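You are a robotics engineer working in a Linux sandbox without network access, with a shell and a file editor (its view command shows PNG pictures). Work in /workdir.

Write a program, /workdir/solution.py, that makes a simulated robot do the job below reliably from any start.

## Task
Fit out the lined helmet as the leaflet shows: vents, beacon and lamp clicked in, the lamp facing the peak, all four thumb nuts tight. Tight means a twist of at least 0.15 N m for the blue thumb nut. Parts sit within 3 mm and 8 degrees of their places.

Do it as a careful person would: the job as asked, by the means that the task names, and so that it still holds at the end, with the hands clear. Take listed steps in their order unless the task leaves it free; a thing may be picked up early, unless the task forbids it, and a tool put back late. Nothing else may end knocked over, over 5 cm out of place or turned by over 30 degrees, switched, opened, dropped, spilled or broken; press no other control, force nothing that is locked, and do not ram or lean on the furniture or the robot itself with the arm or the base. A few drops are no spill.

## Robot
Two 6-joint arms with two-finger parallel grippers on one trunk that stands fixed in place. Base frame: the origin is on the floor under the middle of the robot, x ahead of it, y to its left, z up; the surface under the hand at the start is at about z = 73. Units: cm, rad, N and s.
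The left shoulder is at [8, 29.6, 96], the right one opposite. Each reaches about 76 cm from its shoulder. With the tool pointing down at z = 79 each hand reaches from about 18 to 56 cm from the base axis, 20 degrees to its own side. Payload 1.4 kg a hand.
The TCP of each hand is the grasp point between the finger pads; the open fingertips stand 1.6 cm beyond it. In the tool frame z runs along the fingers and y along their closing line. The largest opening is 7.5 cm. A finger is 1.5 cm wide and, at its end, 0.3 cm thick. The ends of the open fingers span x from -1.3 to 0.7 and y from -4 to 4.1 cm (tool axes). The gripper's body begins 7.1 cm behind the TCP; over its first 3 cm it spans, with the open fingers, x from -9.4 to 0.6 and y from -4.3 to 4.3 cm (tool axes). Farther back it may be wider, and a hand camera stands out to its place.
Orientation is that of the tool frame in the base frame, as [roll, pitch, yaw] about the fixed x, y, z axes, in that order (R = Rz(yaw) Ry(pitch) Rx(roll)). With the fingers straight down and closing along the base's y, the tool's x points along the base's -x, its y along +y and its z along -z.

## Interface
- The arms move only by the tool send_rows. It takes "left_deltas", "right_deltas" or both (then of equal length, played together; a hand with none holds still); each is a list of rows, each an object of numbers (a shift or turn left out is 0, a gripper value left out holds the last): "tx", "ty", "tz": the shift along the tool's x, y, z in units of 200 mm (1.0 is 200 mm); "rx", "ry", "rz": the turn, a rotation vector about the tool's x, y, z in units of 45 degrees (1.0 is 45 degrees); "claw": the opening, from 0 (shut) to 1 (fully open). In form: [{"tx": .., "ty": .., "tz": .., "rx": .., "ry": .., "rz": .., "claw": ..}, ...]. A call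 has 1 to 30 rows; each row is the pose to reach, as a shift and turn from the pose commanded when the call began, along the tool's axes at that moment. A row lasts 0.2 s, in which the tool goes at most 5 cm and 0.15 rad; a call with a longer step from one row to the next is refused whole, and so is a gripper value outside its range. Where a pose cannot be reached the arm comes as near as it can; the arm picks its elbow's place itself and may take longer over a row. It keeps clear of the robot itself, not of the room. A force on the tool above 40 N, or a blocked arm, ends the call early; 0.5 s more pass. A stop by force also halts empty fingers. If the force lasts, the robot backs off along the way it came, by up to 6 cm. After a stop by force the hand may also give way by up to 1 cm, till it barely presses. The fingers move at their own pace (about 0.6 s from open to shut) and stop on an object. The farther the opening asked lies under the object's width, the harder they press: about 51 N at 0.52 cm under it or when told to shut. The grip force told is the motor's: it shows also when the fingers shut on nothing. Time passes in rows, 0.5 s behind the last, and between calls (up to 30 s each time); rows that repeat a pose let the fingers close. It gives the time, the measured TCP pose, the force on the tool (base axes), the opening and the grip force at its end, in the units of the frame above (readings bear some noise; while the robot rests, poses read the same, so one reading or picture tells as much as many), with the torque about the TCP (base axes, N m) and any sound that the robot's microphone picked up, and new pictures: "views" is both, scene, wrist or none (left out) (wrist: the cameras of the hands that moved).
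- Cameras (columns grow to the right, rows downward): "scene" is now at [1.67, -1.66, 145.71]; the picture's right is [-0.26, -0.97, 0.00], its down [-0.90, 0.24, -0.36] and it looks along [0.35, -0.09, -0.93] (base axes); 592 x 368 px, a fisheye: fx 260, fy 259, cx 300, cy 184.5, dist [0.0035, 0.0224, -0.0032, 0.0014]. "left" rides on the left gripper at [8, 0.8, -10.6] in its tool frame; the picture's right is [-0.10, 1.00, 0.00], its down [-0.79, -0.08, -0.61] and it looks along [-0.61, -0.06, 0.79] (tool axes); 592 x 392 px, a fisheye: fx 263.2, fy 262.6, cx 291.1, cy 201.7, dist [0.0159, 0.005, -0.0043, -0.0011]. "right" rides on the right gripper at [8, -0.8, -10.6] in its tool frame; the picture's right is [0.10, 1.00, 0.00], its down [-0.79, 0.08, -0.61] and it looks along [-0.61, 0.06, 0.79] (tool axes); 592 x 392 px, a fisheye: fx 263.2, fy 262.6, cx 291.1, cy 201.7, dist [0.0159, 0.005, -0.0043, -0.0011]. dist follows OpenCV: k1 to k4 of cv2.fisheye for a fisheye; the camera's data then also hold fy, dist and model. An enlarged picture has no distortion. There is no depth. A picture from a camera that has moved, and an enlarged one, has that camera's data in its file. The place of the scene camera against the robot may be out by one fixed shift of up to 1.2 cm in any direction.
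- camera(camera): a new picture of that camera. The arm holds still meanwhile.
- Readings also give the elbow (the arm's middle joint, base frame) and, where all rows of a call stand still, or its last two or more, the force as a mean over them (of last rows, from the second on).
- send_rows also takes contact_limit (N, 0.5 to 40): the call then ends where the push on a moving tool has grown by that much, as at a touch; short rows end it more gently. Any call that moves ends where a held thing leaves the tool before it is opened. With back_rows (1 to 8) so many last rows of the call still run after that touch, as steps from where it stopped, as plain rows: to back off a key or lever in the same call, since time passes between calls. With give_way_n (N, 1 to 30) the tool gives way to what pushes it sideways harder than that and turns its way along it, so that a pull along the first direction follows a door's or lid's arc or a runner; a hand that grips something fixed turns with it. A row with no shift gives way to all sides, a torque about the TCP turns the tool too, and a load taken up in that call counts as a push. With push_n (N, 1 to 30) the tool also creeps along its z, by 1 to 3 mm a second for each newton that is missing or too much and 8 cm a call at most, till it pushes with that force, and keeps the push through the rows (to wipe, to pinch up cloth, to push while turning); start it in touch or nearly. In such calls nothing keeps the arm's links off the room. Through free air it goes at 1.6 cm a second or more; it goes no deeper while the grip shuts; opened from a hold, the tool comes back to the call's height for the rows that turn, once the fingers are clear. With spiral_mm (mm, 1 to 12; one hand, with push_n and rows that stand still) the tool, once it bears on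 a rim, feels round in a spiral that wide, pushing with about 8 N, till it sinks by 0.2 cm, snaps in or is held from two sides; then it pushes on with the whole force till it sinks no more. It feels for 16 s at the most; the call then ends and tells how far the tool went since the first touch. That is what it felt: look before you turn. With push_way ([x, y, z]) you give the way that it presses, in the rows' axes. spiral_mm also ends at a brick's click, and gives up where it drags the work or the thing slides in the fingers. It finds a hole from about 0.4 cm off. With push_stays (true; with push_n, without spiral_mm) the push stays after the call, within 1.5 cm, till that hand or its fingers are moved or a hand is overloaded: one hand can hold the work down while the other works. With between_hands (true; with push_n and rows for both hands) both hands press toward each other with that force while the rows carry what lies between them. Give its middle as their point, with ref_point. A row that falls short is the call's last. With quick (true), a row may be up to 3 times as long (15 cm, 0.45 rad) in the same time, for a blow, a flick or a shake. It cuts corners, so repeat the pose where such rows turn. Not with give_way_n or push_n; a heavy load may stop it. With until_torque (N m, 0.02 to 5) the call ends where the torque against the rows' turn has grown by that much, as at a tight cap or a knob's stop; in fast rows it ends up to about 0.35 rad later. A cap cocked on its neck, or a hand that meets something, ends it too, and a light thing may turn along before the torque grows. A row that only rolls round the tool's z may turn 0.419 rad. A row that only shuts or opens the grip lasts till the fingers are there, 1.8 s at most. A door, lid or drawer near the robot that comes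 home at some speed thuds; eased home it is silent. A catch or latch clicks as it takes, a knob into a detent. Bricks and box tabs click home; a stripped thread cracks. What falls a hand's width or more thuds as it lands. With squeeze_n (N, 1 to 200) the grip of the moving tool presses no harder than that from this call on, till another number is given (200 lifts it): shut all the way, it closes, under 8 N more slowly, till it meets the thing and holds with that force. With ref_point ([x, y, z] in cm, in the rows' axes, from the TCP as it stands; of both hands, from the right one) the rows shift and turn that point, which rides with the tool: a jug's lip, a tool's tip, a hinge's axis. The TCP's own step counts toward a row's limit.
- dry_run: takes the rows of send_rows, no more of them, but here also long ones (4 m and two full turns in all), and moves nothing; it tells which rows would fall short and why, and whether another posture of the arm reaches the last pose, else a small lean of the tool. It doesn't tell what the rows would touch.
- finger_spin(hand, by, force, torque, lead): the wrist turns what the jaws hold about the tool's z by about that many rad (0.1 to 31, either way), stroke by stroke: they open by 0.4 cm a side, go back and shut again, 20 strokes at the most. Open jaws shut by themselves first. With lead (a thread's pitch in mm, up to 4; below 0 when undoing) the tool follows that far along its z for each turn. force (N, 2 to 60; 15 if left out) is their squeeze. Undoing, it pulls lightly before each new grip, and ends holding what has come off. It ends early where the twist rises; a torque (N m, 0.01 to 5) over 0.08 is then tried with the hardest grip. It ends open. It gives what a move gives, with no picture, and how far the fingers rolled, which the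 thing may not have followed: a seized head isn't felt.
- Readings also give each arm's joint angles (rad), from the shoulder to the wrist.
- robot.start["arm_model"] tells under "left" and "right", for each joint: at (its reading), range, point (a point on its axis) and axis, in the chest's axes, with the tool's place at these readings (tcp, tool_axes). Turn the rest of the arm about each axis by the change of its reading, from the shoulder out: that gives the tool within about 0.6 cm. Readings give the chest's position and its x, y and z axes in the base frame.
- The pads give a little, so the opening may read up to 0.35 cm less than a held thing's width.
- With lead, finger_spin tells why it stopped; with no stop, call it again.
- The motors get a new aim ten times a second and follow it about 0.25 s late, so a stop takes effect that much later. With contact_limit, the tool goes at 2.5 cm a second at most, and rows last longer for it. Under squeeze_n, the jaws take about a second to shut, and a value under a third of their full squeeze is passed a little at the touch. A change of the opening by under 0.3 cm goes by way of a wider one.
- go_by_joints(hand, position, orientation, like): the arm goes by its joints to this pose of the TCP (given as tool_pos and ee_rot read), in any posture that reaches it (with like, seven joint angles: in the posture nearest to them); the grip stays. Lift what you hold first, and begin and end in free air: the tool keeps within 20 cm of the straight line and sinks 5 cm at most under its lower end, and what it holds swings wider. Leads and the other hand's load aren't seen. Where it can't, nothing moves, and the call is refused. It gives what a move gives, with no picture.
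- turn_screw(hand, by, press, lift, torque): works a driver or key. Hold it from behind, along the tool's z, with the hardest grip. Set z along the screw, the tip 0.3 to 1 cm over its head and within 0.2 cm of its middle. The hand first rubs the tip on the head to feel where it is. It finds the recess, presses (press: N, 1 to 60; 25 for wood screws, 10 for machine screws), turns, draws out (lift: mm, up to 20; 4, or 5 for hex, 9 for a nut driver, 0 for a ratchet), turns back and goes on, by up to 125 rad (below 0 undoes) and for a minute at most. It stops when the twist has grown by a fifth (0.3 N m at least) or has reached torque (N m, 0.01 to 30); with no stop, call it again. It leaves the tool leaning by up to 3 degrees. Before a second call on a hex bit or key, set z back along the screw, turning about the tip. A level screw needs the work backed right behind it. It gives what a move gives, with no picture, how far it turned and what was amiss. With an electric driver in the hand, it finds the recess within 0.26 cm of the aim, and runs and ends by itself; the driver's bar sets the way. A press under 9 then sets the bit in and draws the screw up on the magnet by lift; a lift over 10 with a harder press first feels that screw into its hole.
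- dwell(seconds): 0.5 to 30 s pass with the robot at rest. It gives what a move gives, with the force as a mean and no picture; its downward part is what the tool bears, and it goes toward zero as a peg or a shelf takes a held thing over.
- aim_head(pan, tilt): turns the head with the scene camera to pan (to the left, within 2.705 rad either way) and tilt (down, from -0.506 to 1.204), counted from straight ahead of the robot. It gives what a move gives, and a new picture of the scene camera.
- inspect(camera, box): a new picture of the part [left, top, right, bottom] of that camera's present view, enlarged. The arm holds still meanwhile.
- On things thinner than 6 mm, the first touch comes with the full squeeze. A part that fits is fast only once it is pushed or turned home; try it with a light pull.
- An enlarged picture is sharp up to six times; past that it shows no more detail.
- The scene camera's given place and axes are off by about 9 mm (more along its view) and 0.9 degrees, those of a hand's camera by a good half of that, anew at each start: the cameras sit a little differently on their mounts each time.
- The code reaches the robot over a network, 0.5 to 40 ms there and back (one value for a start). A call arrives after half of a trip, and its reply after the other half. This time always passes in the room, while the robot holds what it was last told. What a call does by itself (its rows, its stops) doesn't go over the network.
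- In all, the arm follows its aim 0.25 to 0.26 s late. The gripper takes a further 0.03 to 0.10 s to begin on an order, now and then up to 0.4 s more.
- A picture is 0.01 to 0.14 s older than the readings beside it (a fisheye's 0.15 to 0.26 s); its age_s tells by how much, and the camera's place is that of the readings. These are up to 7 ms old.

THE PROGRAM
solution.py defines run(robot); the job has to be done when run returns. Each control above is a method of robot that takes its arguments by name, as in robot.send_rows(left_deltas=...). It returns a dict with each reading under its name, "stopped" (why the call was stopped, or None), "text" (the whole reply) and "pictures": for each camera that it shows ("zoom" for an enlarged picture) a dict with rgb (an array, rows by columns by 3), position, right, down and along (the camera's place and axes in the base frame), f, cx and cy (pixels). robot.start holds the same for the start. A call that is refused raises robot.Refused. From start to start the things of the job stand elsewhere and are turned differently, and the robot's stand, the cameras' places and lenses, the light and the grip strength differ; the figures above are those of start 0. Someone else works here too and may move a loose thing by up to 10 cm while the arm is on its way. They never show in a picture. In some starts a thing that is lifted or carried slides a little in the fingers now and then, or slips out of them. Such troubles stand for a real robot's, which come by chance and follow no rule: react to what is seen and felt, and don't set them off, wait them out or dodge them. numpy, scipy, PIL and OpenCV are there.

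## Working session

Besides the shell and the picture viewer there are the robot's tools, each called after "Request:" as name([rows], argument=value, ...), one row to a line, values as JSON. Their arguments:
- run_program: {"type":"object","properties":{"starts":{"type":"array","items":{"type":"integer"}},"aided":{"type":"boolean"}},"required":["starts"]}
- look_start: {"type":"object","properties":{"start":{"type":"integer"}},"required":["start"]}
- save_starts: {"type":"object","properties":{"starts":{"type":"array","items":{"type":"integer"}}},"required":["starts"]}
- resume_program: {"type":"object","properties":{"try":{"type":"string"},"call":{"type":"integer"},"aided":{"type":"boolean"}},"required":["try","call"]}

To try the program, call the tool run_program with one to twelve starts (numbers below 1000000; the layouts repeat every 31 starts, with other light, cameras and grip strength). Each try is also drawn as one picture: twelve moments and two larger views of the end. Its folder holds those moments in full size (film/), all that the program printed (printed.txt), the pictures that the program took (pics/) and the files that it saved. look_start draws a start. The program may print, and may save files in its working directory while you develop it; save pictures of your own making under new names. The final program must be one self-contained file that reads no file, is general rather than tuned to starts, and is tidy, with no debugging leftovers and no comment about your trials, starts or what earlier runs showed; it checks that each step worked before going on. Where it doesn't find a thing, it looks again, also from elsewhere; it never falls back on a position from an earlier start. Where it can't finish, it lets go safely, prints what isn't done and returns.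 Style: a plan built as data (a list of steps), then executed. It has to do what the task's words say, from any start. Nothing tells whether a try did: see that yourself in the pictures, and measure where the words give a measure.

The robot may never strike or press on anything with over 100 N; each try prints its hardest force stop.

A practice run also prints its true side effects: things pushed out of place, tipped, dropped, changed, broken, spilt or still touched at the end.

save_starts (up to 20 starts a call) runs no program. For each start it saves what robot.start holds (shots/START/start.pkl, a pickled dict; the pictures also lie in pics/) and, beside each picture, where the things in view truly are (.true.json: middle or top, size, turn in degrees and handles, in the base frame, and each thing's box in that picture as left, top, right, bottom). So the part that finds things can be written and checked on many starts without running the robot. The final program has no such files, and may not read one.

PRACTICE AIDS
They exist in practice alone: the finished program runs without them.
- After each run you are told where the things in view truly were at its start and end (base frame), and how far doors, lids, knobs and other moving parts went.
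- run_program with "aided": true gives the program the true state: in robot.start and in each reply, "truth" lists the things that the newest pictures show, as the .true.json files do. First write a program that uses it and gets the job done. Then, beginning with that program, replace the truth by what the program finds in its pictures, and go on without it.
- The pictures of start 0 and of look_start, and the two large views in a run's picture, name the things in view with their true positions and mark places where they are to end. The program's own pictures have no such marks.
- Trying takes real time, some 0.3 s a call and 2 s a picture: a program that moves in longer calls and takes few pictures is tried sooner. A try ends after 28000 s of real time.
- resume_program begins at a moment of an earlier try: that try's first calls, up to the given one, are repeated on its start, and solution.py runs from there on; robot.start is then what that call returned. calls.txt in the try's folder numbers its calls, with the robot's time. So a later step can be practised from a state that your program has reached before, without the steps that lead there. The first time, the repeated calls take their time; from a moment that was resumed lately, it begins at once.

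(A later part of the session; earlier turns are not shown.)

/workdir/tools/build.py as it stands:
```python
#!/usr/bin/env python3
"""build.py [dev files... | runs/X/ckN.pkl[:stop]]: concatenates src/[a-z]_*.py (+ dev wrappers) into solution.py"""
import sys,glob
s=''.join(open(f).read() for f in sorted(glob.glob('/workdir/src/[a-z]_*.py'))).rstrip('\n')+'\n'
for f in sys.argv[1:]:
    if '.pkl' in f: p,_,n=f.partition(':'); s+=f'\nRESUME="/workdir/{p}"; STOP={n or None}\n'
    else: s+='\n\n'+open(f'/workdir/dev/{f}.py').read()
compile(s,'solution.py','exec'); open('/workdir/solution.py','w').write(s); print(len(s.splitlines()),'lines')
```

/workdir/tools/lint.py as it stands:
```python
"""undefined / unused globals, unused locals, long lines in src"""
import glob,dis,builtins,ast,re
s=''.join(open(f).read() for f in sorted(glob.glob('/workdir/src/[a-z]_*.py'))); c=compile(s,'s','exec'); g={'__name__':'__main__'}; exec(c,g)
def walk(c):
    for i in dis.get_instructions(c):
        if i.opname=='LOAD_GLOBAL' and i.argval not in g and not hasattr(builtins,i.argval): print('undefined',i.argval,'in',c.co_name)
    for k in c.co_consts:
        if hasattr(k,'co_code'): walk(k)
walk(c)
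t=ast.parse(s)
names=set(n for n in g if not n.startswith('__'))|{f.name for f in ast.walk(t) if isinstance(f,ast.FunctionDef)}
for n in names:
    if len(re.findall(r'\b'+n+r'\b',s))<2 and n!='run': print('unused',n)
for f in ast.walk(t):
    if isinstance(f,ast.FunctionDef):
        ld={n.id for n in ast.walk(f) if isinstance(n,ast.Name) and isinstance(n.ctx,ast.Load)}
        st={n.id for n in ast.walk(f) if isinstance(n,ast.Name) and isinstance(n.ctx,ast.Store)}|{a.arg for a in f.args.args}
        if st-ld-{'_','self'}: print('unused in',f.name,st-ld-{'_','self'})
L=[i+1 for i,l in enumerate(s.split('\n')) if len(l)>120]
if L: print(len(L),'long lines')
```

```bash
cd /workdir && cat src/f_*.py
```

```text
# ---------------------------------------------------------------------------- finding things

def seek(picture, image, points, weights, guess, spread):
    """The pose near a guess at which weighted points gather the most of an image."""
    best = np.zeros((1, 6))
    for stage in range(9):
        count, width = (4000, 1) if stage < 3 else (2000, 0.9 * 0.68 ** stage)
        around = best[RANDOM.integers(len(best), size=count)] * (stage >= 3)
        steps = np.r_[best, around + RANDOM.normal(size=(count, 6)) * spread * width]
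        pixels = picture.project(carry(nudged(guess, steps), points)).astype(np.float32)
        scores = cv2.remap(image.astype(np.float32), pixels, None, cv2.INTER_LINEAR) @ weights
        best = steps[np.argsort(-scores)[:120 - 13 * stage]]
    return nudged(guess, best[0]), scores.max() / weights[weights > 0].sum()


def seek_sheet(picture, image, corners, guess, spread):
    """Finds a rectangle that stands out in an image."""
    points, shares = [], np.linspace(0.1, 0.9, 6)[:, None]
    for start, end, onward in zip(corners, np.roll(corners, -1, 0), np.roll(corners, -2, 0)):
        points += [start + (end - start) * shares + unit(onward - end) * inset for inset in (0.6, -0.6, 3, -3)]
    return seek(picture, image, np.concatenate(points), np.tile(np.repeat([1, -1], 6), 8), guess, spread)


def fit_helmet(picture, guess, fitted, spread, blockers=(), **options):
    """Fits the helmet with those of its parts that have no play. The spread holds for its crown."""
    parts = [solid.moved(thing.frame) for thing in fitted if thing.kind.is_round for solid in thing.kind.vivid]
    shape = moved(HELMET + parts, pose(-CROWN))
    blockers = [*blockers, *(thing.hull.moved(guess) for thing in fitted if not thing.kind.is_round)]
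    fit = fit_edges(shape, guess @ pose(CROWN), picture, spread, blockers=blockers, **options)
    return Fit(fit.frame @ pose(-CROWN), fit.support, fit.edges)


def refind_helmet(picture, guess, fitted, spread, blockers=()):
    """Fits the helmet, from ever farther starts as long as the picture bears the fit out poorly."""
    best = fit_helmet(picture, guess, fitted, spread, blockers)
    for count in range(40):
        if best.support > 0.72 - 0.15 * (count > 6) or best.edges < 25:
            break
        step = RANDOM.normal(0, (0.3, 0.3, 0, 0, 0, 0.03)) * min(0.7 + count / 10, 2)
        other = fit_helmet(picture, nudged(guess, step), fitted, np.multiply(spread, (3, 3, 1, 1, 1, 4)), blockers)
        best = other if other.support > best.support + 0.08 else best
    return best


def levelled(helmet):
    """The helmet's pose, set flat on the board."""
    return pose(carry(helmet, CROWN) * (1, 1, 0), rot(rotvec(helmet[:3, :3]) * Z))


def seek_helmet(picture, guess, spread, blockers=()):
    """Finds the bare helmet by the bright rings of its sockets."""
    grey = picture.rgb.min(2).astype(np.float32)
    ridges = np.clip(cv2.GaussianBlur(grey, (0, 0), 1.5) - cv2.GaussianBlur(grey, (0, 0), 4), -20, 30)
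    points = np.concatenate([circle(12) * ring + (x, y, 0) for x, y, ring in SOCKETS])
    crown, _ = seek(picture, cv2.GaussianBlur(ridges, (0, 0), 1), points, np.ones(len(points)),
                    guess @ pose(CROWN), spread)
    return fit_helmet(picture, crown @ pose(-CROWN), [], [2] * 3 + [0.1] * 3, blockers, reaches=(0.2, 0.15, 0.1, 0.05))


def camera_pose(data):
    left, _, right = np.linalg.svd(np.array([data["right"], data["down"], data["along"]], float).T)
    return pose(data["position"], left @ right)


def floor_under(points):
    """The height of the table, the board or a holder under points; beside the table it is far down."""
    return np.max([np.where(((points > low) & (points < high))[..., :2].all(-1), high[2], -99)
                   for low, high in (solid.bounds for solid in SURFACES)], 0)


def over_floors(eye, ray, height):
    """The points of a ray that are at some height over the bench or over the helmet's crown."""
    points = []
    for low, high in (solid.bounds for solid in FLOORS):
        point = eye + ray * (high[2] + height - eye[2]) / min(ray[2], -0.05)
        if ((point > low) & (point < high))[:2].all() and floor_under(point + 0.6 * circle(4)).min() <= high[2]:
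            points.append(point)
    return [point for point in points if point[2] < eye[2]]


def grounded(kind, frame, eye):
    """The pose of a part on the bench, slid along the line of sight till it touches."""
    way = unit(eye - frame[:3, 3])
    for _ in range(3):
        gap = clearances(SURFACES, carry(frame, kind.points), 0).min()
        frame = shifted(frame, -way * gap * (gap < 3))
    return frame


def likely_turns(patch, turns, count):
    """Those turns of a part whose outlines match best, no two of them alike, with their scores."""
    chosen = []
    for score, turn in sorted(((patch.match(turn)[0], turn) for turn in turns), key=lambda entry: -entry[0]):
        if len(chosen) < count and all(patch.kind.difference(turn, other) > 25 * DEG for _, other in chosen):
            chosen.append((score, turn))
    return chosen


def locate(kind, picture, point, search, blockers, expected=np.eye(3)):
    """Finds how a loose part lies near a point. In doubt it is taken to be tilted as expected."""
    patch, blockers = Patch(picture, kind, point, search, blockers), [*blockers, *SURFACES[1:]]
    guesses = [(*guess, 0.012) for guess in [(0.9, expected), *likely_turns(patch, kind.resting, 8)]]
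    guesses += [(*guess, 0.15) for turns in kind.leaning for guess in likely_turns(patch, turns, 1)]
    enough, results = max(guess[0] for guess in guesses[1:]) - 0.12, []

    def weigh(middle, turn, play):
        fit = fit_edges(moved(kind.shape, pose(-kind.middle)), pose(middle, turn), picture,
                        (2, 2, 0.4, play, play, 0.3), blockers=blockers,
                        reaches=(0.12 * kind.radius + 0.1, 0.25, 0.15, 0.1, 0.05))
        frame = fit.frame @ pose(-kind.middle)
        score = patch.match(frame[:3, :3])[0]
        unsteady = ramp(norm(rotvec(kind.topple(frame[:3, :3]))), 2 * DEG, 8 * DEG)
        is_propped = np.ptp(floor_under(middle + kind.radius * circle(8)).clip(0)) > 0
        is_expected = frame[:3, 2] @ expected[:, 2] > 0.9
        merit = (fit.support + 0.15 * np.log(1 + fit.support * fit.edges) + 2 * score + 0.1 * is_expected
                 + likeness(moved(kind.shape, frame), picture, blockers) - unsteady * (0.08 if is_propped else 0.2))
        support = fit.support * ramp(fit.edges, 0, 10 * kind.radius) * ramp(score, 0.4, 0.7)
        results.append((merit, Fit(frame, support, fit.edges)))
        return max(results, key=lambda result: result[0])[1]

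    for _, turn, play in (guess for guess in guesses if guess[0] > enough):
        turn, _, ray = patch.climb(turn, [Z])
        height = carry(kind.lying(turn, np.zeros(3)), kind.middle)[2]
        middles = [middle for middle in over_floors(picture.eye, ray, height) if abs(middle[2] - point[2]) < 5]
        for middle in middles or [picture.eye + patch.range * ray]:
            best = weigh(middle, turn, play)
    return weigh(carry(best.frame, kind.middle), best.frame[:3, :3], 0.15)


def spots(picture, kind, blockers):
    """Points where a picture shows enough of a part's colour, the largest first."""
    shade = tone(cv2.GaussianBlur(picture.rgb, (0, 0), 1.2), kind.colour)
    level = 0.5
    if kind.colour == "white":
        board = product(np.linspace(*BOARD_X, 8), np.linspace(*BOARD_Y, 20), [BOARD_TOP])
        pixels = picture.project(np.array(list(board)))
        columns, rows = pixels[picture.shows(pixels)].astype(int).T
        level = np.percentile(shade[rows, columns] if len(rows) > 20 else shade, 60) + 0.6
    mask = cv2.morphologyEx((shade > level).astype(np.uint8), cv2.MORPH_CLOSE, np.ones((5, 5), np.uint8))
    thickness, found = cv2.distanceTransform(np.pad(mask, 1), cv2.DIST_L2, 5)[1:-1, 1:-1].copy(), []
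    for _ in range(150):
        _, thickest, _, pixel = cv2.minMaxLoc(thickness)
        if thickest < 2:
            break
        ray = picture.rays(np.array(pixel))
        free, blot = first_hits(blockers, picture.eye, ray[None])[1][0], 1.5 * thickest + 3
        for point in over_floors(picture.eye, ray, 1.2):
            scale = picture.scale(point)
            blot = max(blot, min(kind.radius, 3) * scale)
            in_view = free > norm(point - picture.eye) + (1 if point[2] < SOCKET_HEIGHT else -2)
            if in_view and min(0.16 * kind.radius, 1) < thickest / scale < 1.3 * kind.radius:
                found.append(point)
        cv2.circle(thickness, pixel, int(blot), 0, -1)
    return found


class Bench:
    """What is known of the workplace: where the robot stands, what lies about and what is fitted."""

    def __init__(self, robot):
        self.robot = robot
        self.arms = [Arm(robot, "left"), Arm(robot, "right")]
        self.helmet, self.leaflet = np.eye(4), None
        self.loose, self.fitted = [], []
        self.overview = self.stand = None
        self.misses = 0

    def lying_about(self, kind):
        return [thing for thing in self.loose if thing.kind is kind]

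    def fitted_at(self, seat):
        return next((thing for thing in self.fitted if norm((thing.frame - seat.frame)[:3, 3]) < 0.7), None)

    @contextmanager
    def without(self, thing):
        """Leaves a fitted part out of account for a while."""
        self.fitted.remove(thing)
        try:
            yield
        finally:
            self.fitted.append(thing)

    def tall_things(self, but=None):
        shape = HELMET + [solid for thing in self.fitted if thing is not but for solid in thing.shape]
        return moved([solid for solid in shape if not solid.is_mark], self.helmet) + [self.leaflet]

    def shelf(self, margin=0.25):
        """The shelf that the arms stand on. Each arm tells best where its own end of it is."""
        section = SHELF_SECTION + margin * (X + Z / 2)
        left, right = (carry(arm.base, section + arm.shoulder * Y) for arm in self.arms)
        return Solid(None, np.r_[left + 0.27 * (left - right), right + 0.27 * (right - left)])

    def screens(self, arm=None, tool=None, opening=WIDE_OPEN):
        """What may hide things from the scene camera, or from a hand's camera now or with the tool at a pose."""
        hand = [] if arm is None else arm.hand(arm.tool, arm.opening) if tool is None else arm.hand(tool, opening)
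        return [*self.tall_things(), self.shelf(), *hand]

    def others(self, thing):
        return [other.hull for other in self.loose if other is not thing]

    def obstacles(self, arm, but=None, parked=False):
        others = [other.body(PARKED if parked else other.joints) for other in self.arms if other.name != arm.name]
        loose = [solid for thing in self.loose if thing is not but for solid in thing.shape]
        return SURFACES + PEGS + WALLS + self.tall_things(but) + others + loose

    def park(self, but=None):
        for arm in self.arms:
            if arm is not but and np.abs(arm.joints - PARKED).max() > 0.05:
                arm.travel(PARKED, self.obstacles(arm) if self.leaflet else [])

    def look(self, points, least=45):
        """An enlarged picture from the scene camera."""
        return zoom(self.robot, "scene", self.overview, points, least)

    def find_helmet(self):
        """Finds the board, the helmet on it and the leaflet, and so sets up the bench frame."""
        corners = np.array([(x, y, BOARD_TOP) for x, y in zip(np.repeat(BOARD_X, 2), (*BOARD_Y, *BOARD_Y[::-1]))])
        for pan, tilt in ((0, 1.05), (0.15, 0.95), (-0.15, 1.15), (0.4, 0.9), (-0.4, 0.9)):
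            data = self.robot.aim_head(pan=pan, tilt=tilt)["pictures"]["scene"]
            self.robot.dwell(seconds=0.5)
            data = self.robot.camera(camera="scene")["pictures"]["scene"]
            view = self.overview = Picture(data, camera_pose(data))
            board, _ = seek_sheet(view, tone(view.rgb, "green"), corners, pose((47, 0, 73)), (8, 8, 0.5, 0, 0, 0.1))
            fit = seek_helmet(self.look(carry(board, CROWN + 11 * circle(8))), board, (0.6, 0.6, 0.6, 0.01, 0.01, 0.02))
            if fit.support > 0.6:
                break
        else:
            raise Trouble("the helmet is not to be seen")
        view.frame = inv(fit.frame) @ view.frame
        self.stand = pose(CROWN) @ inv(pose(carry(fit.frame, CROWN), levelled(fit.frame)[:3, :3]))
        for arm in self.arms:
            arm.stand = self.stand
        white = tone(view.rgb, "white")
        white = ramp(white, *np.percentile(white, (50, 97)))
        self.leaflet = LEAFLET.moved(seek_sheet(view, white, LEAFLET_FACE, pose((32, -26, 0)), (5, 6, 0, 0, 0, 0.2))[0])

    def track_helmet(self):
        """Finds the helmet anew, for it has some play between its pegs, and notes which parts are still on it."""
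        picture = self.look(CROWN + 11 * circle(8))
        fit = refind_helmet(picture, self.helmet, self.fitted, (0.3, 0.3, 0.02, 0.001, 0.001, 0.03))
        if fit.support < 0.3:
            raise Trouble("the helmet is not seen in its place")
        self.helmet = levelled(fit.frame)
        for thing in [thing for thing in self.fitted if thing.kind.colour != "white"]:
            if is_gone(Thing(thing.kind, fit.frame @ thing.frame), picture, self.tall_things(thing), 0.5):
                self.fitted.remove(thing)

    def heed_pops(self):
        """Counts those clicked parts as loose again that a hand was nearest to when a pop was heard."""
        for arm in self.arms:
            while arm.pops:
                way = carry(inv(self.helmet), arm.pops.pop())
                gaps = {thing: norm(way - thing.middle, axis=1).min() for thing in self.fitted
                        if thing.kind in (VENT, BEACON, LAMP)}
                for thing, gap in gaps.items():
                    thing.is_fast &= gap > min(gaps.values()) + 1.5

    def missing(self, kind):
        held = [arm.load for arm in self.arms if arm.load]
        return KIT[kind] - sum(thing.kind is kind for thing in self.loose + self.fitted + held)

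    def survey(self, regions, arm=None):
        """Brings the list of loose parts up to date, by the scene camera or by a hand's."""
        look, blockers = (arm or self).look, self.screens(arm)
        pictures = [look(region) for region in regions]
        self.loose = [thing for thing in self.loose if not any(is_gone(thing, view, blockers) for view in pictures)]
        placed = [Thing(thing.kind, self.helmet @ thing.frame) for thing in self.fitted]
        for kind in filter(self.missing, KIT):
            found = []
            for point in (point for picture in pictures for point in spots(picture, kind, blockers)):
                sure = [thing for support, thing in found if support > 0.7]
                known = [thing for thing in self.loose + placed + sure if thing.kind.colour == kind.colour]
                if len(sure) < self.missing(kind) and not any(thing.touches(point) for thing in known):
                    close = look(ball(point, 1.6 * kind.radius))
                    fit = locate(kind, close, point, 0.7 * kind.radius, blockers)
                    frame = grounded(kind, fit.frame, close.eye)
                    found.append((fit.support, Thing(kind, frame, arm is None and fit.support > 0.7)))
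            for support, thing in sorted(found, key=lambda entry: -entry[0]):
                apart = [other.middle - thing.middle for other in self.loose + placed if other.kind is kind]
                is_new = all(norm(np.cross(way, unit(thing.middle - close.eye))) > 0.7 * kind.radius for way in apart)
                is_on_bench = floor_under(thing.middle + 2 * (support < 0.7) * circle(4)).min() >= 0
                if support > 0.45 and is_new and is_on_bench and self.missing(kind):
                    self.loose.append(thing)


def in_sight(picture, thing, blockers):
    rim = thing.middle + min(0.7 * thing.kind.radius, 1.3) * circle(6)
    return visible(picture, np.r_[rim, rim + Z], blockers).all()


def is_gone(thing, picture, blockers, least=0.75):
    """Whether a picture shows the place of a part without it."""
    return (in_sight(picture, thing, blockers)
            and Patch(picture, thing.kind, thing.middle, 0.5, blockers).match(thing.frame[:3, :3])[0] < least)


def look_round(bench):
    """Takes in the bench from the head."""
    bench.park()
    if bench.leaflet is None:
        bench.find_helmet()
    else:
        bench.track_helmet()
    bench.survey([list(product((-22, 30), (y - 24, y + 24), [0])) for y in (-38, -2, 34)])


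def visible(picture, points, blockers):
    ways = points - picture.eye
    is_free = first_hits(blockers, picture.eye, unit(ways))[1] > norm(ways, axis=1)
    return is_free & picture.shows(picture.project(points), 15)


def search(bench, kinds=KIT):
    """Looks for missing parts from the head, then with the hands where the head cannot see, then everywhere."""
    look_round(bench)
    points = np.array(list(product(np.arange(TABLE_X[0] + 1, 34, 2), np.arange(-55, 56, 2), [0.5])))
    points = points[clearances([HELMET[0], bench.leaflet], points + Z, 0) > 0.7]
    hidden = ~visible(bench.overview, points, bench.screens())
    for unseen in (points[hidden], points[::5]):
        for _ in range(6):
            if not any(map(bench.missing, kinds)):
                return
            if not len(unseen):
                break
            target = max(unseen, key=lambda point: (norm(unseen - point, axis=1) < 10).sum())
            near, views = norm(unseen - target, axis=1) < 18, []
            for arm in bench.arms:
                for q in viewpoints(arm, target, bench.obstacles(arm, parked=True), (22, 42), 3)[0][:150]:
                    tool = arm.tool_at(q)
                    seen = near & visible(Picture(arm.lens, tool @ arm.mount), unseen, bench.screens(arm, tool))
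                    views.append((seen.sum(), arm, q, seen))
            count, arm, q, seen = max(views, key=lambda view: view[0], default=(0, None, None, None))
            if count:
                bench.park(but=arm)
                arm.go(arm.tool_at(q), bench.obstacles(arm), WIDE_OPEN)
                bench.survey([(unseen[seen, None] + 3 * circle(4)).reshape(-1, 3)], arm)
            unseen = unseen[~(seen if count else near)]


def viewpoints(arm, target, obstacles, distances, room, count=3000):
    """Joint angles, chosen at random, at which the hand's camera looks at a point past the fingertips."""
    turns = (about(Z, RANDOM.uniform(0, 360, count)) @ about(Y, RANDOM.uniform(125, 215, count))
             @ about(X, RANDOM.uniform(-45, 45, count)))
    sight = arm.mount[:3, :3] @ unit(np.array([0, -0.33, 1]))
    ahead = arm.mount[:3, 3] + np.outer(RANDOM.uniform(*distances, count), sight)
    tools = pose(target - np.einsum("nij,nj->ni", turns, ahead), turns)
    q, slack = arm.solve(tools)
    steep = -(turns @ sight)[:, 2]
    q, steep = q[slack > 0.15], steep[slack > 0.15]
    free = arm.room(q, WIDE_OPEN, obstacles, room + 1) > room
    return q[free], steep[free]
```

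```bash
cd /workdir && cat src/h_*.py
```

```text
# ---------------------------------------------------------------------------- handling parts

def refit(thing, picture, spread, blockers, axes=np.eye(3), start=None):
    """Fits a part near its known pose. The spread holds for its middle."""
    middle, shape = pose(thing.kind.middle), thing.kind.vivid if thing.middle[2] > ON_HELMET else thing.kind.shape
    fit = fit_edges(moved(shape, inv(middle)), thing.frame @ middle, picture, spread, axes, blockers,
                    (0.15 + max(spread[:3]), 0.3, 0.2, 0.15, 0.1, 0.05), None if start is None else start @ middle)
    return Fit(fit.frame @ inv(middle), fit.support, fit.edges)


def settled(thing, frame):
    """A part's newly found pose, spun like its old one and laid flat where it nearly lies so."""
    kind = thing.kind
    turn = kind.like(frame[:3, :3], thing.frame[:3, :3])
    if norm(rotvec(kind.topple(turn))) < 5 * DEG:
        turn = kind.topple(turn) @ turn
    return pose(carry(frame, kind.middle), turn) @ pose(-kind.middle)


def widest(arm, tools, width, obstacles, most=AMPLE):
    """The widest opening that leaves the fingers room at some poses."""
    openings, q = width + np.linspace(most, SNUG, 7), arm.solve(np.array(tools))[0]
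    room = np.array([arm.room(q, opening, obstacles, 0.4) for opening in openings])
    return openings[(room >= room[-1] - 0.03).all(1).argmax()]


def vantage(bench, arm, thing, tool, opening):
    """A roomy pose of the tool, as near to a given one as may be, from which the hand's camera sees a part.

    After looks that missed their part, it is sought farther off. The beacon's dome alone does not show how it lies.
    """
    shares = np.linspace(np.clip(0.25 * (bench.misses - 1), 0, 0.6), 1, 1200)[:, None]
    tools = nudged(tool, RANDOM.normal(shares * (0, 0, 8, 0, 0, 0), shares * np.repeat([5, 0.5], 3)))
    q, slack = arm.solve(tools)
    for other in tools[(slack > 0.04) & (arm.room(q, opening, bench.obstacles(arm), 1) > 0.8)]:
        view, blockers = Picture(arm.lens, other @ arm.mount), bench.screens(arm, other, opening) + bench.others(thing)
        is_end_on = thing.kind is BEACON and angle(view.eye - thing.middle, thing.frame[:3, 2]) < 35 * DEG
        if not is_end_on and in_sight(view, thing, blockers):
            return other
    return tool


def watch(bench, arm, thing, tool, opening=None):
    """Brings a hand near a pose and looks at a part from there. Gives the step to how it truly lies."""
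    bench.park(but=arm)
    arm.go(vantage(bench, arm, thing, tool, opening or arm.opening), bench.obstacles(arm), opening)
    arm.anchor()
    picture = arm.look(ball(thing.middle, thing.kind.radius + 1.5))
    fit = locate(thing.kind, picture, thing.middle, 1.5, bench.screens(arm) + bench.others(thing), thing.frame[:3, :3])
    bench.misses = bench.misses + 1 if fit.support < 0.45 else 0
    if bench.misses:
        bench.loose.remove(thing)
        known = list(bench.loose)
        bench.survey([ball(thing.middle, 13)], arm)
        for found in [other for other in bench.lying_about(thing.kind) if other not in known][:1]:
            bench.loose[bench.loose.index(found)], thing.frame, thing.is_exact = thing, found.frame, False
        return np.full(6, np.inf)
    seen = Thing(thing.kind, settled(thing, fit.frame))
    turn = thing.kind.difference(seen.frame[:3, :3], thing.frame[:3, :3])
    thing.is_exact &= norm(seen.middle - thing.middle) < 1 and turn < 6 * DEG
    if thing.is_exact and fit.support > 0.65:
        arm.calibration.learn([seen.middle], [thing.middle])
        seen.frame = settled(thing, arm.camera @ inv(picture.frame) @ fit.frame)
    before, thing.frame = thing.frame, grounded(thing.kind, seen.frame, arm.camera[:3, 3])
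    return step_between(before, thing.frame)


def shove(bench, thing, push, leeway):
    """Pushes a part, if it lies where it was thought to, and looks where it has gone."""
    arm, lift = push.arm, way_up(push.tool, push.way)
    arm.grip(0)
    step = watch(bench, arm, thing, shifted(push.tool, lift))
    if norm(step[:3]) < 0.3 + leeway and norm(step[3:]) < 20 * DEG:
        arm.go(shifted(push.tool, lift), bench.obstacles(arm))
        arm.glide(push.tool, pace=0.4)
        thing.frame, thing.is_exact = shifted(thing.frame, push.length * push.way), False
        arm.glide(shifted(push.tool, (push.length + RUN_UP) * push.way), pace=0.2)
        arm.back_off(-RUN_UP * push.way)
        arm.back_off(lift)
        watch(bench, arm, thing, arm.tool)


def approach(bench, transfer, leeway):
    """Brings a hand over a part and looks at it. Tells whether the grasp that was planned will do."""
    arm, thing, opening = transfer.arm, transfer.thing, transfer.width + AMPLE
    tool = thing.frame @ transfer.grasp
    lift = 4 * way_back(tool)
    step = watch(bench, arm, thing, shifted(tool, lift), opening)
    tool = thing.frame @ transfer.grasp
    tools, around = shifted(tool, np.outer([0, 0.5], lift)), bench.obstacles(arm, but=thing)
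    q, slack = arm.solve(tools)
    room = arm.room(q, transfer.width + SNUG, around, 0.5, caution=3)
    if norm(step[:3]) > 0.8 or norm(step[3:]) > 0.15 + leeway or slack.min() < 0.035 or room.min() < 0.05 - leeway / 3:
        return False
    if norm(step_between(arm.tool, shifted(tool, lift)) * np.repeat([1, 10], 3)) > 1.5:
        arm.go(tools[1], bench.obstacles(arm), widest(arm, tools, transfer.width, around))
    return True


def sight_part(bench, arm, thing):
    """Where the hand's camera finds the part that the fingers are about to take, unless it is hidden.

    A picture tells little about how far off the part is, so that may change only slightly.
    """
    blockers, spread = bench.screens(arm) + bench.others(thing) + SURFACES[1:], np.array([0.3, 0.3, 0.1])
    for doubt, enough, starts in ((1, 0.6, []), (3, 0.4, shifted(thing.frame, 0.3 * circle(4)))):
        picture = arm.look(ball(thing.middle, thing.kind.radius + 0.5))
        play = np.r_[spread * (1, 1, doubt), doubt * np.array([0.005, 0.005, 0.015])]
        fit = max((refit(thing, picture, play, [*blockers, bench.shelf(0.25 * doubt)], start=start)
                   for start in (thing.frame, *starts)), key=lambda fit: fit.support)
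        if fit.edges >= 20 and fit.support > enough:
            frame, ray = settled(thing, fit.frame), unit(thing.middle - picture.eye)
            farther = (carry(frame, thing.kind.middle) - thing.middle) @ (ray / spread ** 2) / norm(ray / spread) ** 2
            return shifted(frame, ray * (np.clip(farther, -0.2, 0.2) * ramp(fit.support, 0.6, 0.9) - farther))
        if fit.edges < 35:
            return thing.frame
        arm.rest()
    raise Trouble(f"the {thing.kind.name} is not where it was")


def take_hold(bench, arm, thing, grasp, width):
    """Steers the fingers round a part by sight and shuts them. Gives the part's pose in the tool."""
    kind, tool = thing.kind, thing.frame @ grasp
    over = shifted(tool, 1.8 * way_back(tool))
    opening = widest(arm, [tool, over], width, bench.obstacles(arm))
    arm.glide(over, opening=opening)
    for stage in range(4):
        frame = sight_part(bench, arm, thing)
        tool, thing.frame = frame @ grasp, grounded(kind, frame, arm.camera[:3, 3])
        gap = carry(tool, PAD) - carry(arm.tool, PAD)
        if stage == 0:
            arm.glide(shifted(tool, 0.05 * Z), pace=0.4)
        elif norm(gap) > 0.17 and stage < 3 and not arm.is_bearing():
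            arm.inch(carry(arm.tool, PAD), gap, [1, 3, 4])
        else:
            break
    arm.grip(0, squeeze=12)
    arm.grip(0)
    if abs(arm.opening + 0.15 - width) > 0.4:
        arm.grip(opening)
        raise Trouble(f"the fingers missed the {kind.name}")
    return shifted(inv(grasp), gap @ arm.tool[:3, :3] * (1, 0, 1))


def pick(bench, transfer):
    arm, thing = transfer.arm, transfer.thing
    bench.loose.remove(thing)
    arm.load = Thing(thing.kind, take_hold(bench, arm, thing, transfer.grasp, transfer.width))
    arm.taken_at = thing.frame @ transfer.grasp
    arm.back_off(4 * way_back(arm.tool))
    check_load(bench, arm)


def let_go(bench, arm, way):
    arm.glide(arm.tool)
    arm.load = None
    arm.grip(arm.opening + 0.45)
    arm.grip(widest(arm, [arm.tool], arm.opening - 0.3, bench.obstacles(arm)) + 0.1)
    arm.back_off(way)


def set_down(bench, arm, tool):
    """Puts the held part on the bench, with the tool as near to a pose as the bench lets it."""
    lowest = np.r_[carry(arm.load.frame, arm.load.kind.points), hand_balls(arm.opening)[0]]
    tool = shifted(tool, -Z * clearances(SURFACES, carry(tool, lowest), 0).min())
    arm.go(shifted(tool, 3.5 * way_back(tool)), bench.obstacles(arm))
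    arm.glide(shifted(tool, 0.6 * Z))
    arm.glide(shifted(tool, -0.1 * Z), pace=0.2)
    thing = Thing(arm.load.kind, tool @ arm.load.frame)
    let_go(bench, arm, 4 * way_back(tool))
    bench.loose.append(thing)


def check_load(bench, arm):
    """Looks how the part sits in the fingers now, and tells whether it is made out.

    A change counts only if it explains the picture clearly better.
    """
    kind, tool = arm.load.kind, arm.tool
    if arm.opening < 0.5:
        arm.load = None
        raise Trouble(f"the {kind.name} slipped out of the fingers")
    thing, blockers = Thing(kind, tool @ arm.load.frame), bench.screens(arm.holding(None))
    picture, spread = arm.look(ball(thing.middle, kind.radius + 0.5)), np.array([0.12, 0.05, 0.12, 0.01, 0.04, 0.01])
    fits = [(0, refit(thing, picture, spread / 1000, blockers, tool[:3, :3])),
            (0.05, refit(thing, picture, spread, blockers, tool[:3, :3]))]
    if fits[1][1].support < 0.75:
        patch = Patch(picture, kind, thing.middle, 1.5, blockers)
        for _, turn in likely_turns(patch, about(tool[:3, 1], range(-60, 61, 6)) @ thing.frame[:3, :3], 4):
            start = pose(picture.eye + patch.range * patch.match(turn)[1] - turn @ kind.middle, turn)
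            fit = refit(thing, picture, (0.6, 0.1, 0.6, 0.06, 0.4, 0.06), blockers, tool[:3, :3], start)
            fits.append((0.17 if fit.support > 0.62 else 1, fit))
    fit = max(fits, key=lambda entry: entry[1].support - entry[0])[1]
    if fit.support > 0.4 and fit.edges > 25:
        arm.load.frame = inv(tool) @ fit.frame
    return fit.support > 0.4


# ---------------------------------------------------------------------------- calibration

def fingertips(arm):
    """Where the hand's camera sees the fingertips: pairs of a point of the tool and a ray in the camera's axes."""
    pictures, openings = [], []
    arm.travel(PARKED - 0.55 * np.eye(6)[3], [])
    for opening in (WIDE_OPEN, 1.6, 4.4):
        arm.grip(opening)
        pictures.append(arm.look(carry(arm.tool, [(0.6, y, 1.6) for y in (-5.5, 5.5)])))
        openings.append(arm.opening)
    shades = np.array([cv2.GaussianBlur(picture.rgb.mean(2), (0, 0), 1) for picture in pictures])
    behind, pairs = shades.max(0), []
    for picture, shade, opening in zip(pictures, shades, openings):
        black = np.median(shade[shade < 0.75 * behind])
        mask = (shade < (behind + black) / 2) & (shade < 0.85 * behind)
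        _, labels, stats, middles = cv2.connectedComponentsWithStats(mask.astype(np.uint8))
        largest = np.argsort(-stats[1:, cv2.CC_STAT_AREA])[:2] + 1
        for side, label in zip((-1, 1), sorted(largest, key=lambda label: middles[label, 0])):
            rows, columns = np.nonzero(labels == label)
            pixel = np.array([columns[rows < rows.min() + 2].mean(), rows.min() - 0.5])
            pairs.append(((0.6, side * (opening / 2 + 0.18), 1.6), picture.rays(pixel) @ picture.frame[:3, :3]))
    return np.array(pairs)


class Calibration:
    """Learns the errors of an arm's readings and of its camera's mount from what that camera sees."""
    SPREAD = np.repeat([0.6, 0.012, 0.035, 1, 0.015, 0.003], [3, 3, 6, 3, 4, 2])

    def __init__(self, arm, stand):
        self.arm, self.stand, self.tips = arm, stand, fingertips(arm)
        self.errors, self.sights = np.zeros(len(self.SPREAD)), np.zeros((0, 12))
        self.learn([], [])

    def misfit(self, errors):
        arm, (joints, seen, true) = self.arm, np.split(self.sights, (6, 9), axis=1)
        arm.mount, arm.offsets, arm.sag = nudged(MOUNTS[arm.name], errors[:6]), errors[6:12], errors[15:19]
        arm.stand = nudged(np.eye(4), np.r_[errors[12:15], errors[19:], 0]) @ self.stand
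        gaps = [errors / self.SPREAD / 2, (unit(carry(inv(arm.mount), self.tips[:, 0])) - self.tips[:, 1]) / 0.001]
        if len(joints):
            gaps.append((carry(arm.tool_at(joints) @ arm.mount, seen[:, None])[:, 0] - true) / 0.1)
        return np.concatenate(gaps, axis=None)

    def learn(self, seen, true):
        """Takes in that some points, as the camera now sees them, truly lie elsewhere."""
        for point, place in zip(seen, true):
            self.sights = np.vstack([self.sights, np.r_[self.arm.joints, carry(inv(self.arm.camera), point), place]])
        self.errors = least_squares(self.misfit, self.errors, x_scale=self.SPREAD, loss="soft_l1").x
        self.misfit(self.errors)


def spread_out(points, count):
    """The numbers of some points that lie far apart, beginning with the one in the middle."""
    chosen = [norm(points - points.mean(0), axis=1).argmin()]
    while len(chosen) < min(count, len(points)):
        chosen.append(norm(points[:, None] - points[chosen], axis=2).min(1).argmax())
    return chosen


def calibrate(bench, name):
    """Shows a hand's camera its fingers, the helmet from several sides and parts all over the bench."""
    arm, views = next(arm for arm in bench.arms if arm.name == name), 0
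    arm.calibration = Calibration(arm, bench.stand)
    choices, steep = viewpoints(arm, CROWN + 2 * Y, bench.obstacles(arm), (21, 30), 5, count=8000)
    choices = choices[steep > min(0.55, np.median(steep))]
    choices, marks = choices[spread_out(choices / (choices.std(0) + 0.05), 14)], CROWN + 18 * circle(3)
    for q in [choices[0], *sorted(choices[1:7], key=lambda q: q[5]), *choices[7:]]:
        arm.travel(q, bench.obstacles(arm), WIDE_OPEN)
        arm.rest()
        picture, doubt = arm.look(CROWN + 2 * Y + 9.5 * circle(12)), 1 if views < 2 else 0.5
        fit = seek_helmet(picture, np.eye(4), np.repeat([1.3, 0.035], 3) * doubt, fingers(arm.tool, arm.opening))
        if fit.support > 0.55 and fit.edges > 120:
            arm.calibration.learn(carry(fit.frame, marks), marks)
            views += 1
        if views == 7:
            break
    if views < 4:
        raise Trouble(f"the {name} hand's camera does not make out the helmet")
    things = [thing for thing in bench.loose if thing.is_exact and arm.side * thing.middle[1] < 10]
    for number in spread_out(np.array([CROWN, *(thing.middle for thing in things)]), 5):
        if number:
            thing = things[number - 1]
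            choices, steep = viewpoints(arm, thing.middle, bench.obstacles(arm), (17, 22), 2.5)
            if len(choices) and thing in bench.loose:
                watch(bench, arm, thing, arm.tool_at(choices[np.abs(steep - 0.75).argmin()]), WIDE_OPEN)
    bench.park()
```

```bash
cd /workdir && python3 tools/build.py && python3 tools/lint.py; grep -n -i -E "open\(|pickle|truth|/workdir|start [0-9]|debug|TODO|imwrite|sleep" solution.py; md5sum solution.py; cp solution.py /tmp/solution_final_a.py
```

```text
2296 lines
519556363d904102ac4022eb97de2ae7  solution.py
```

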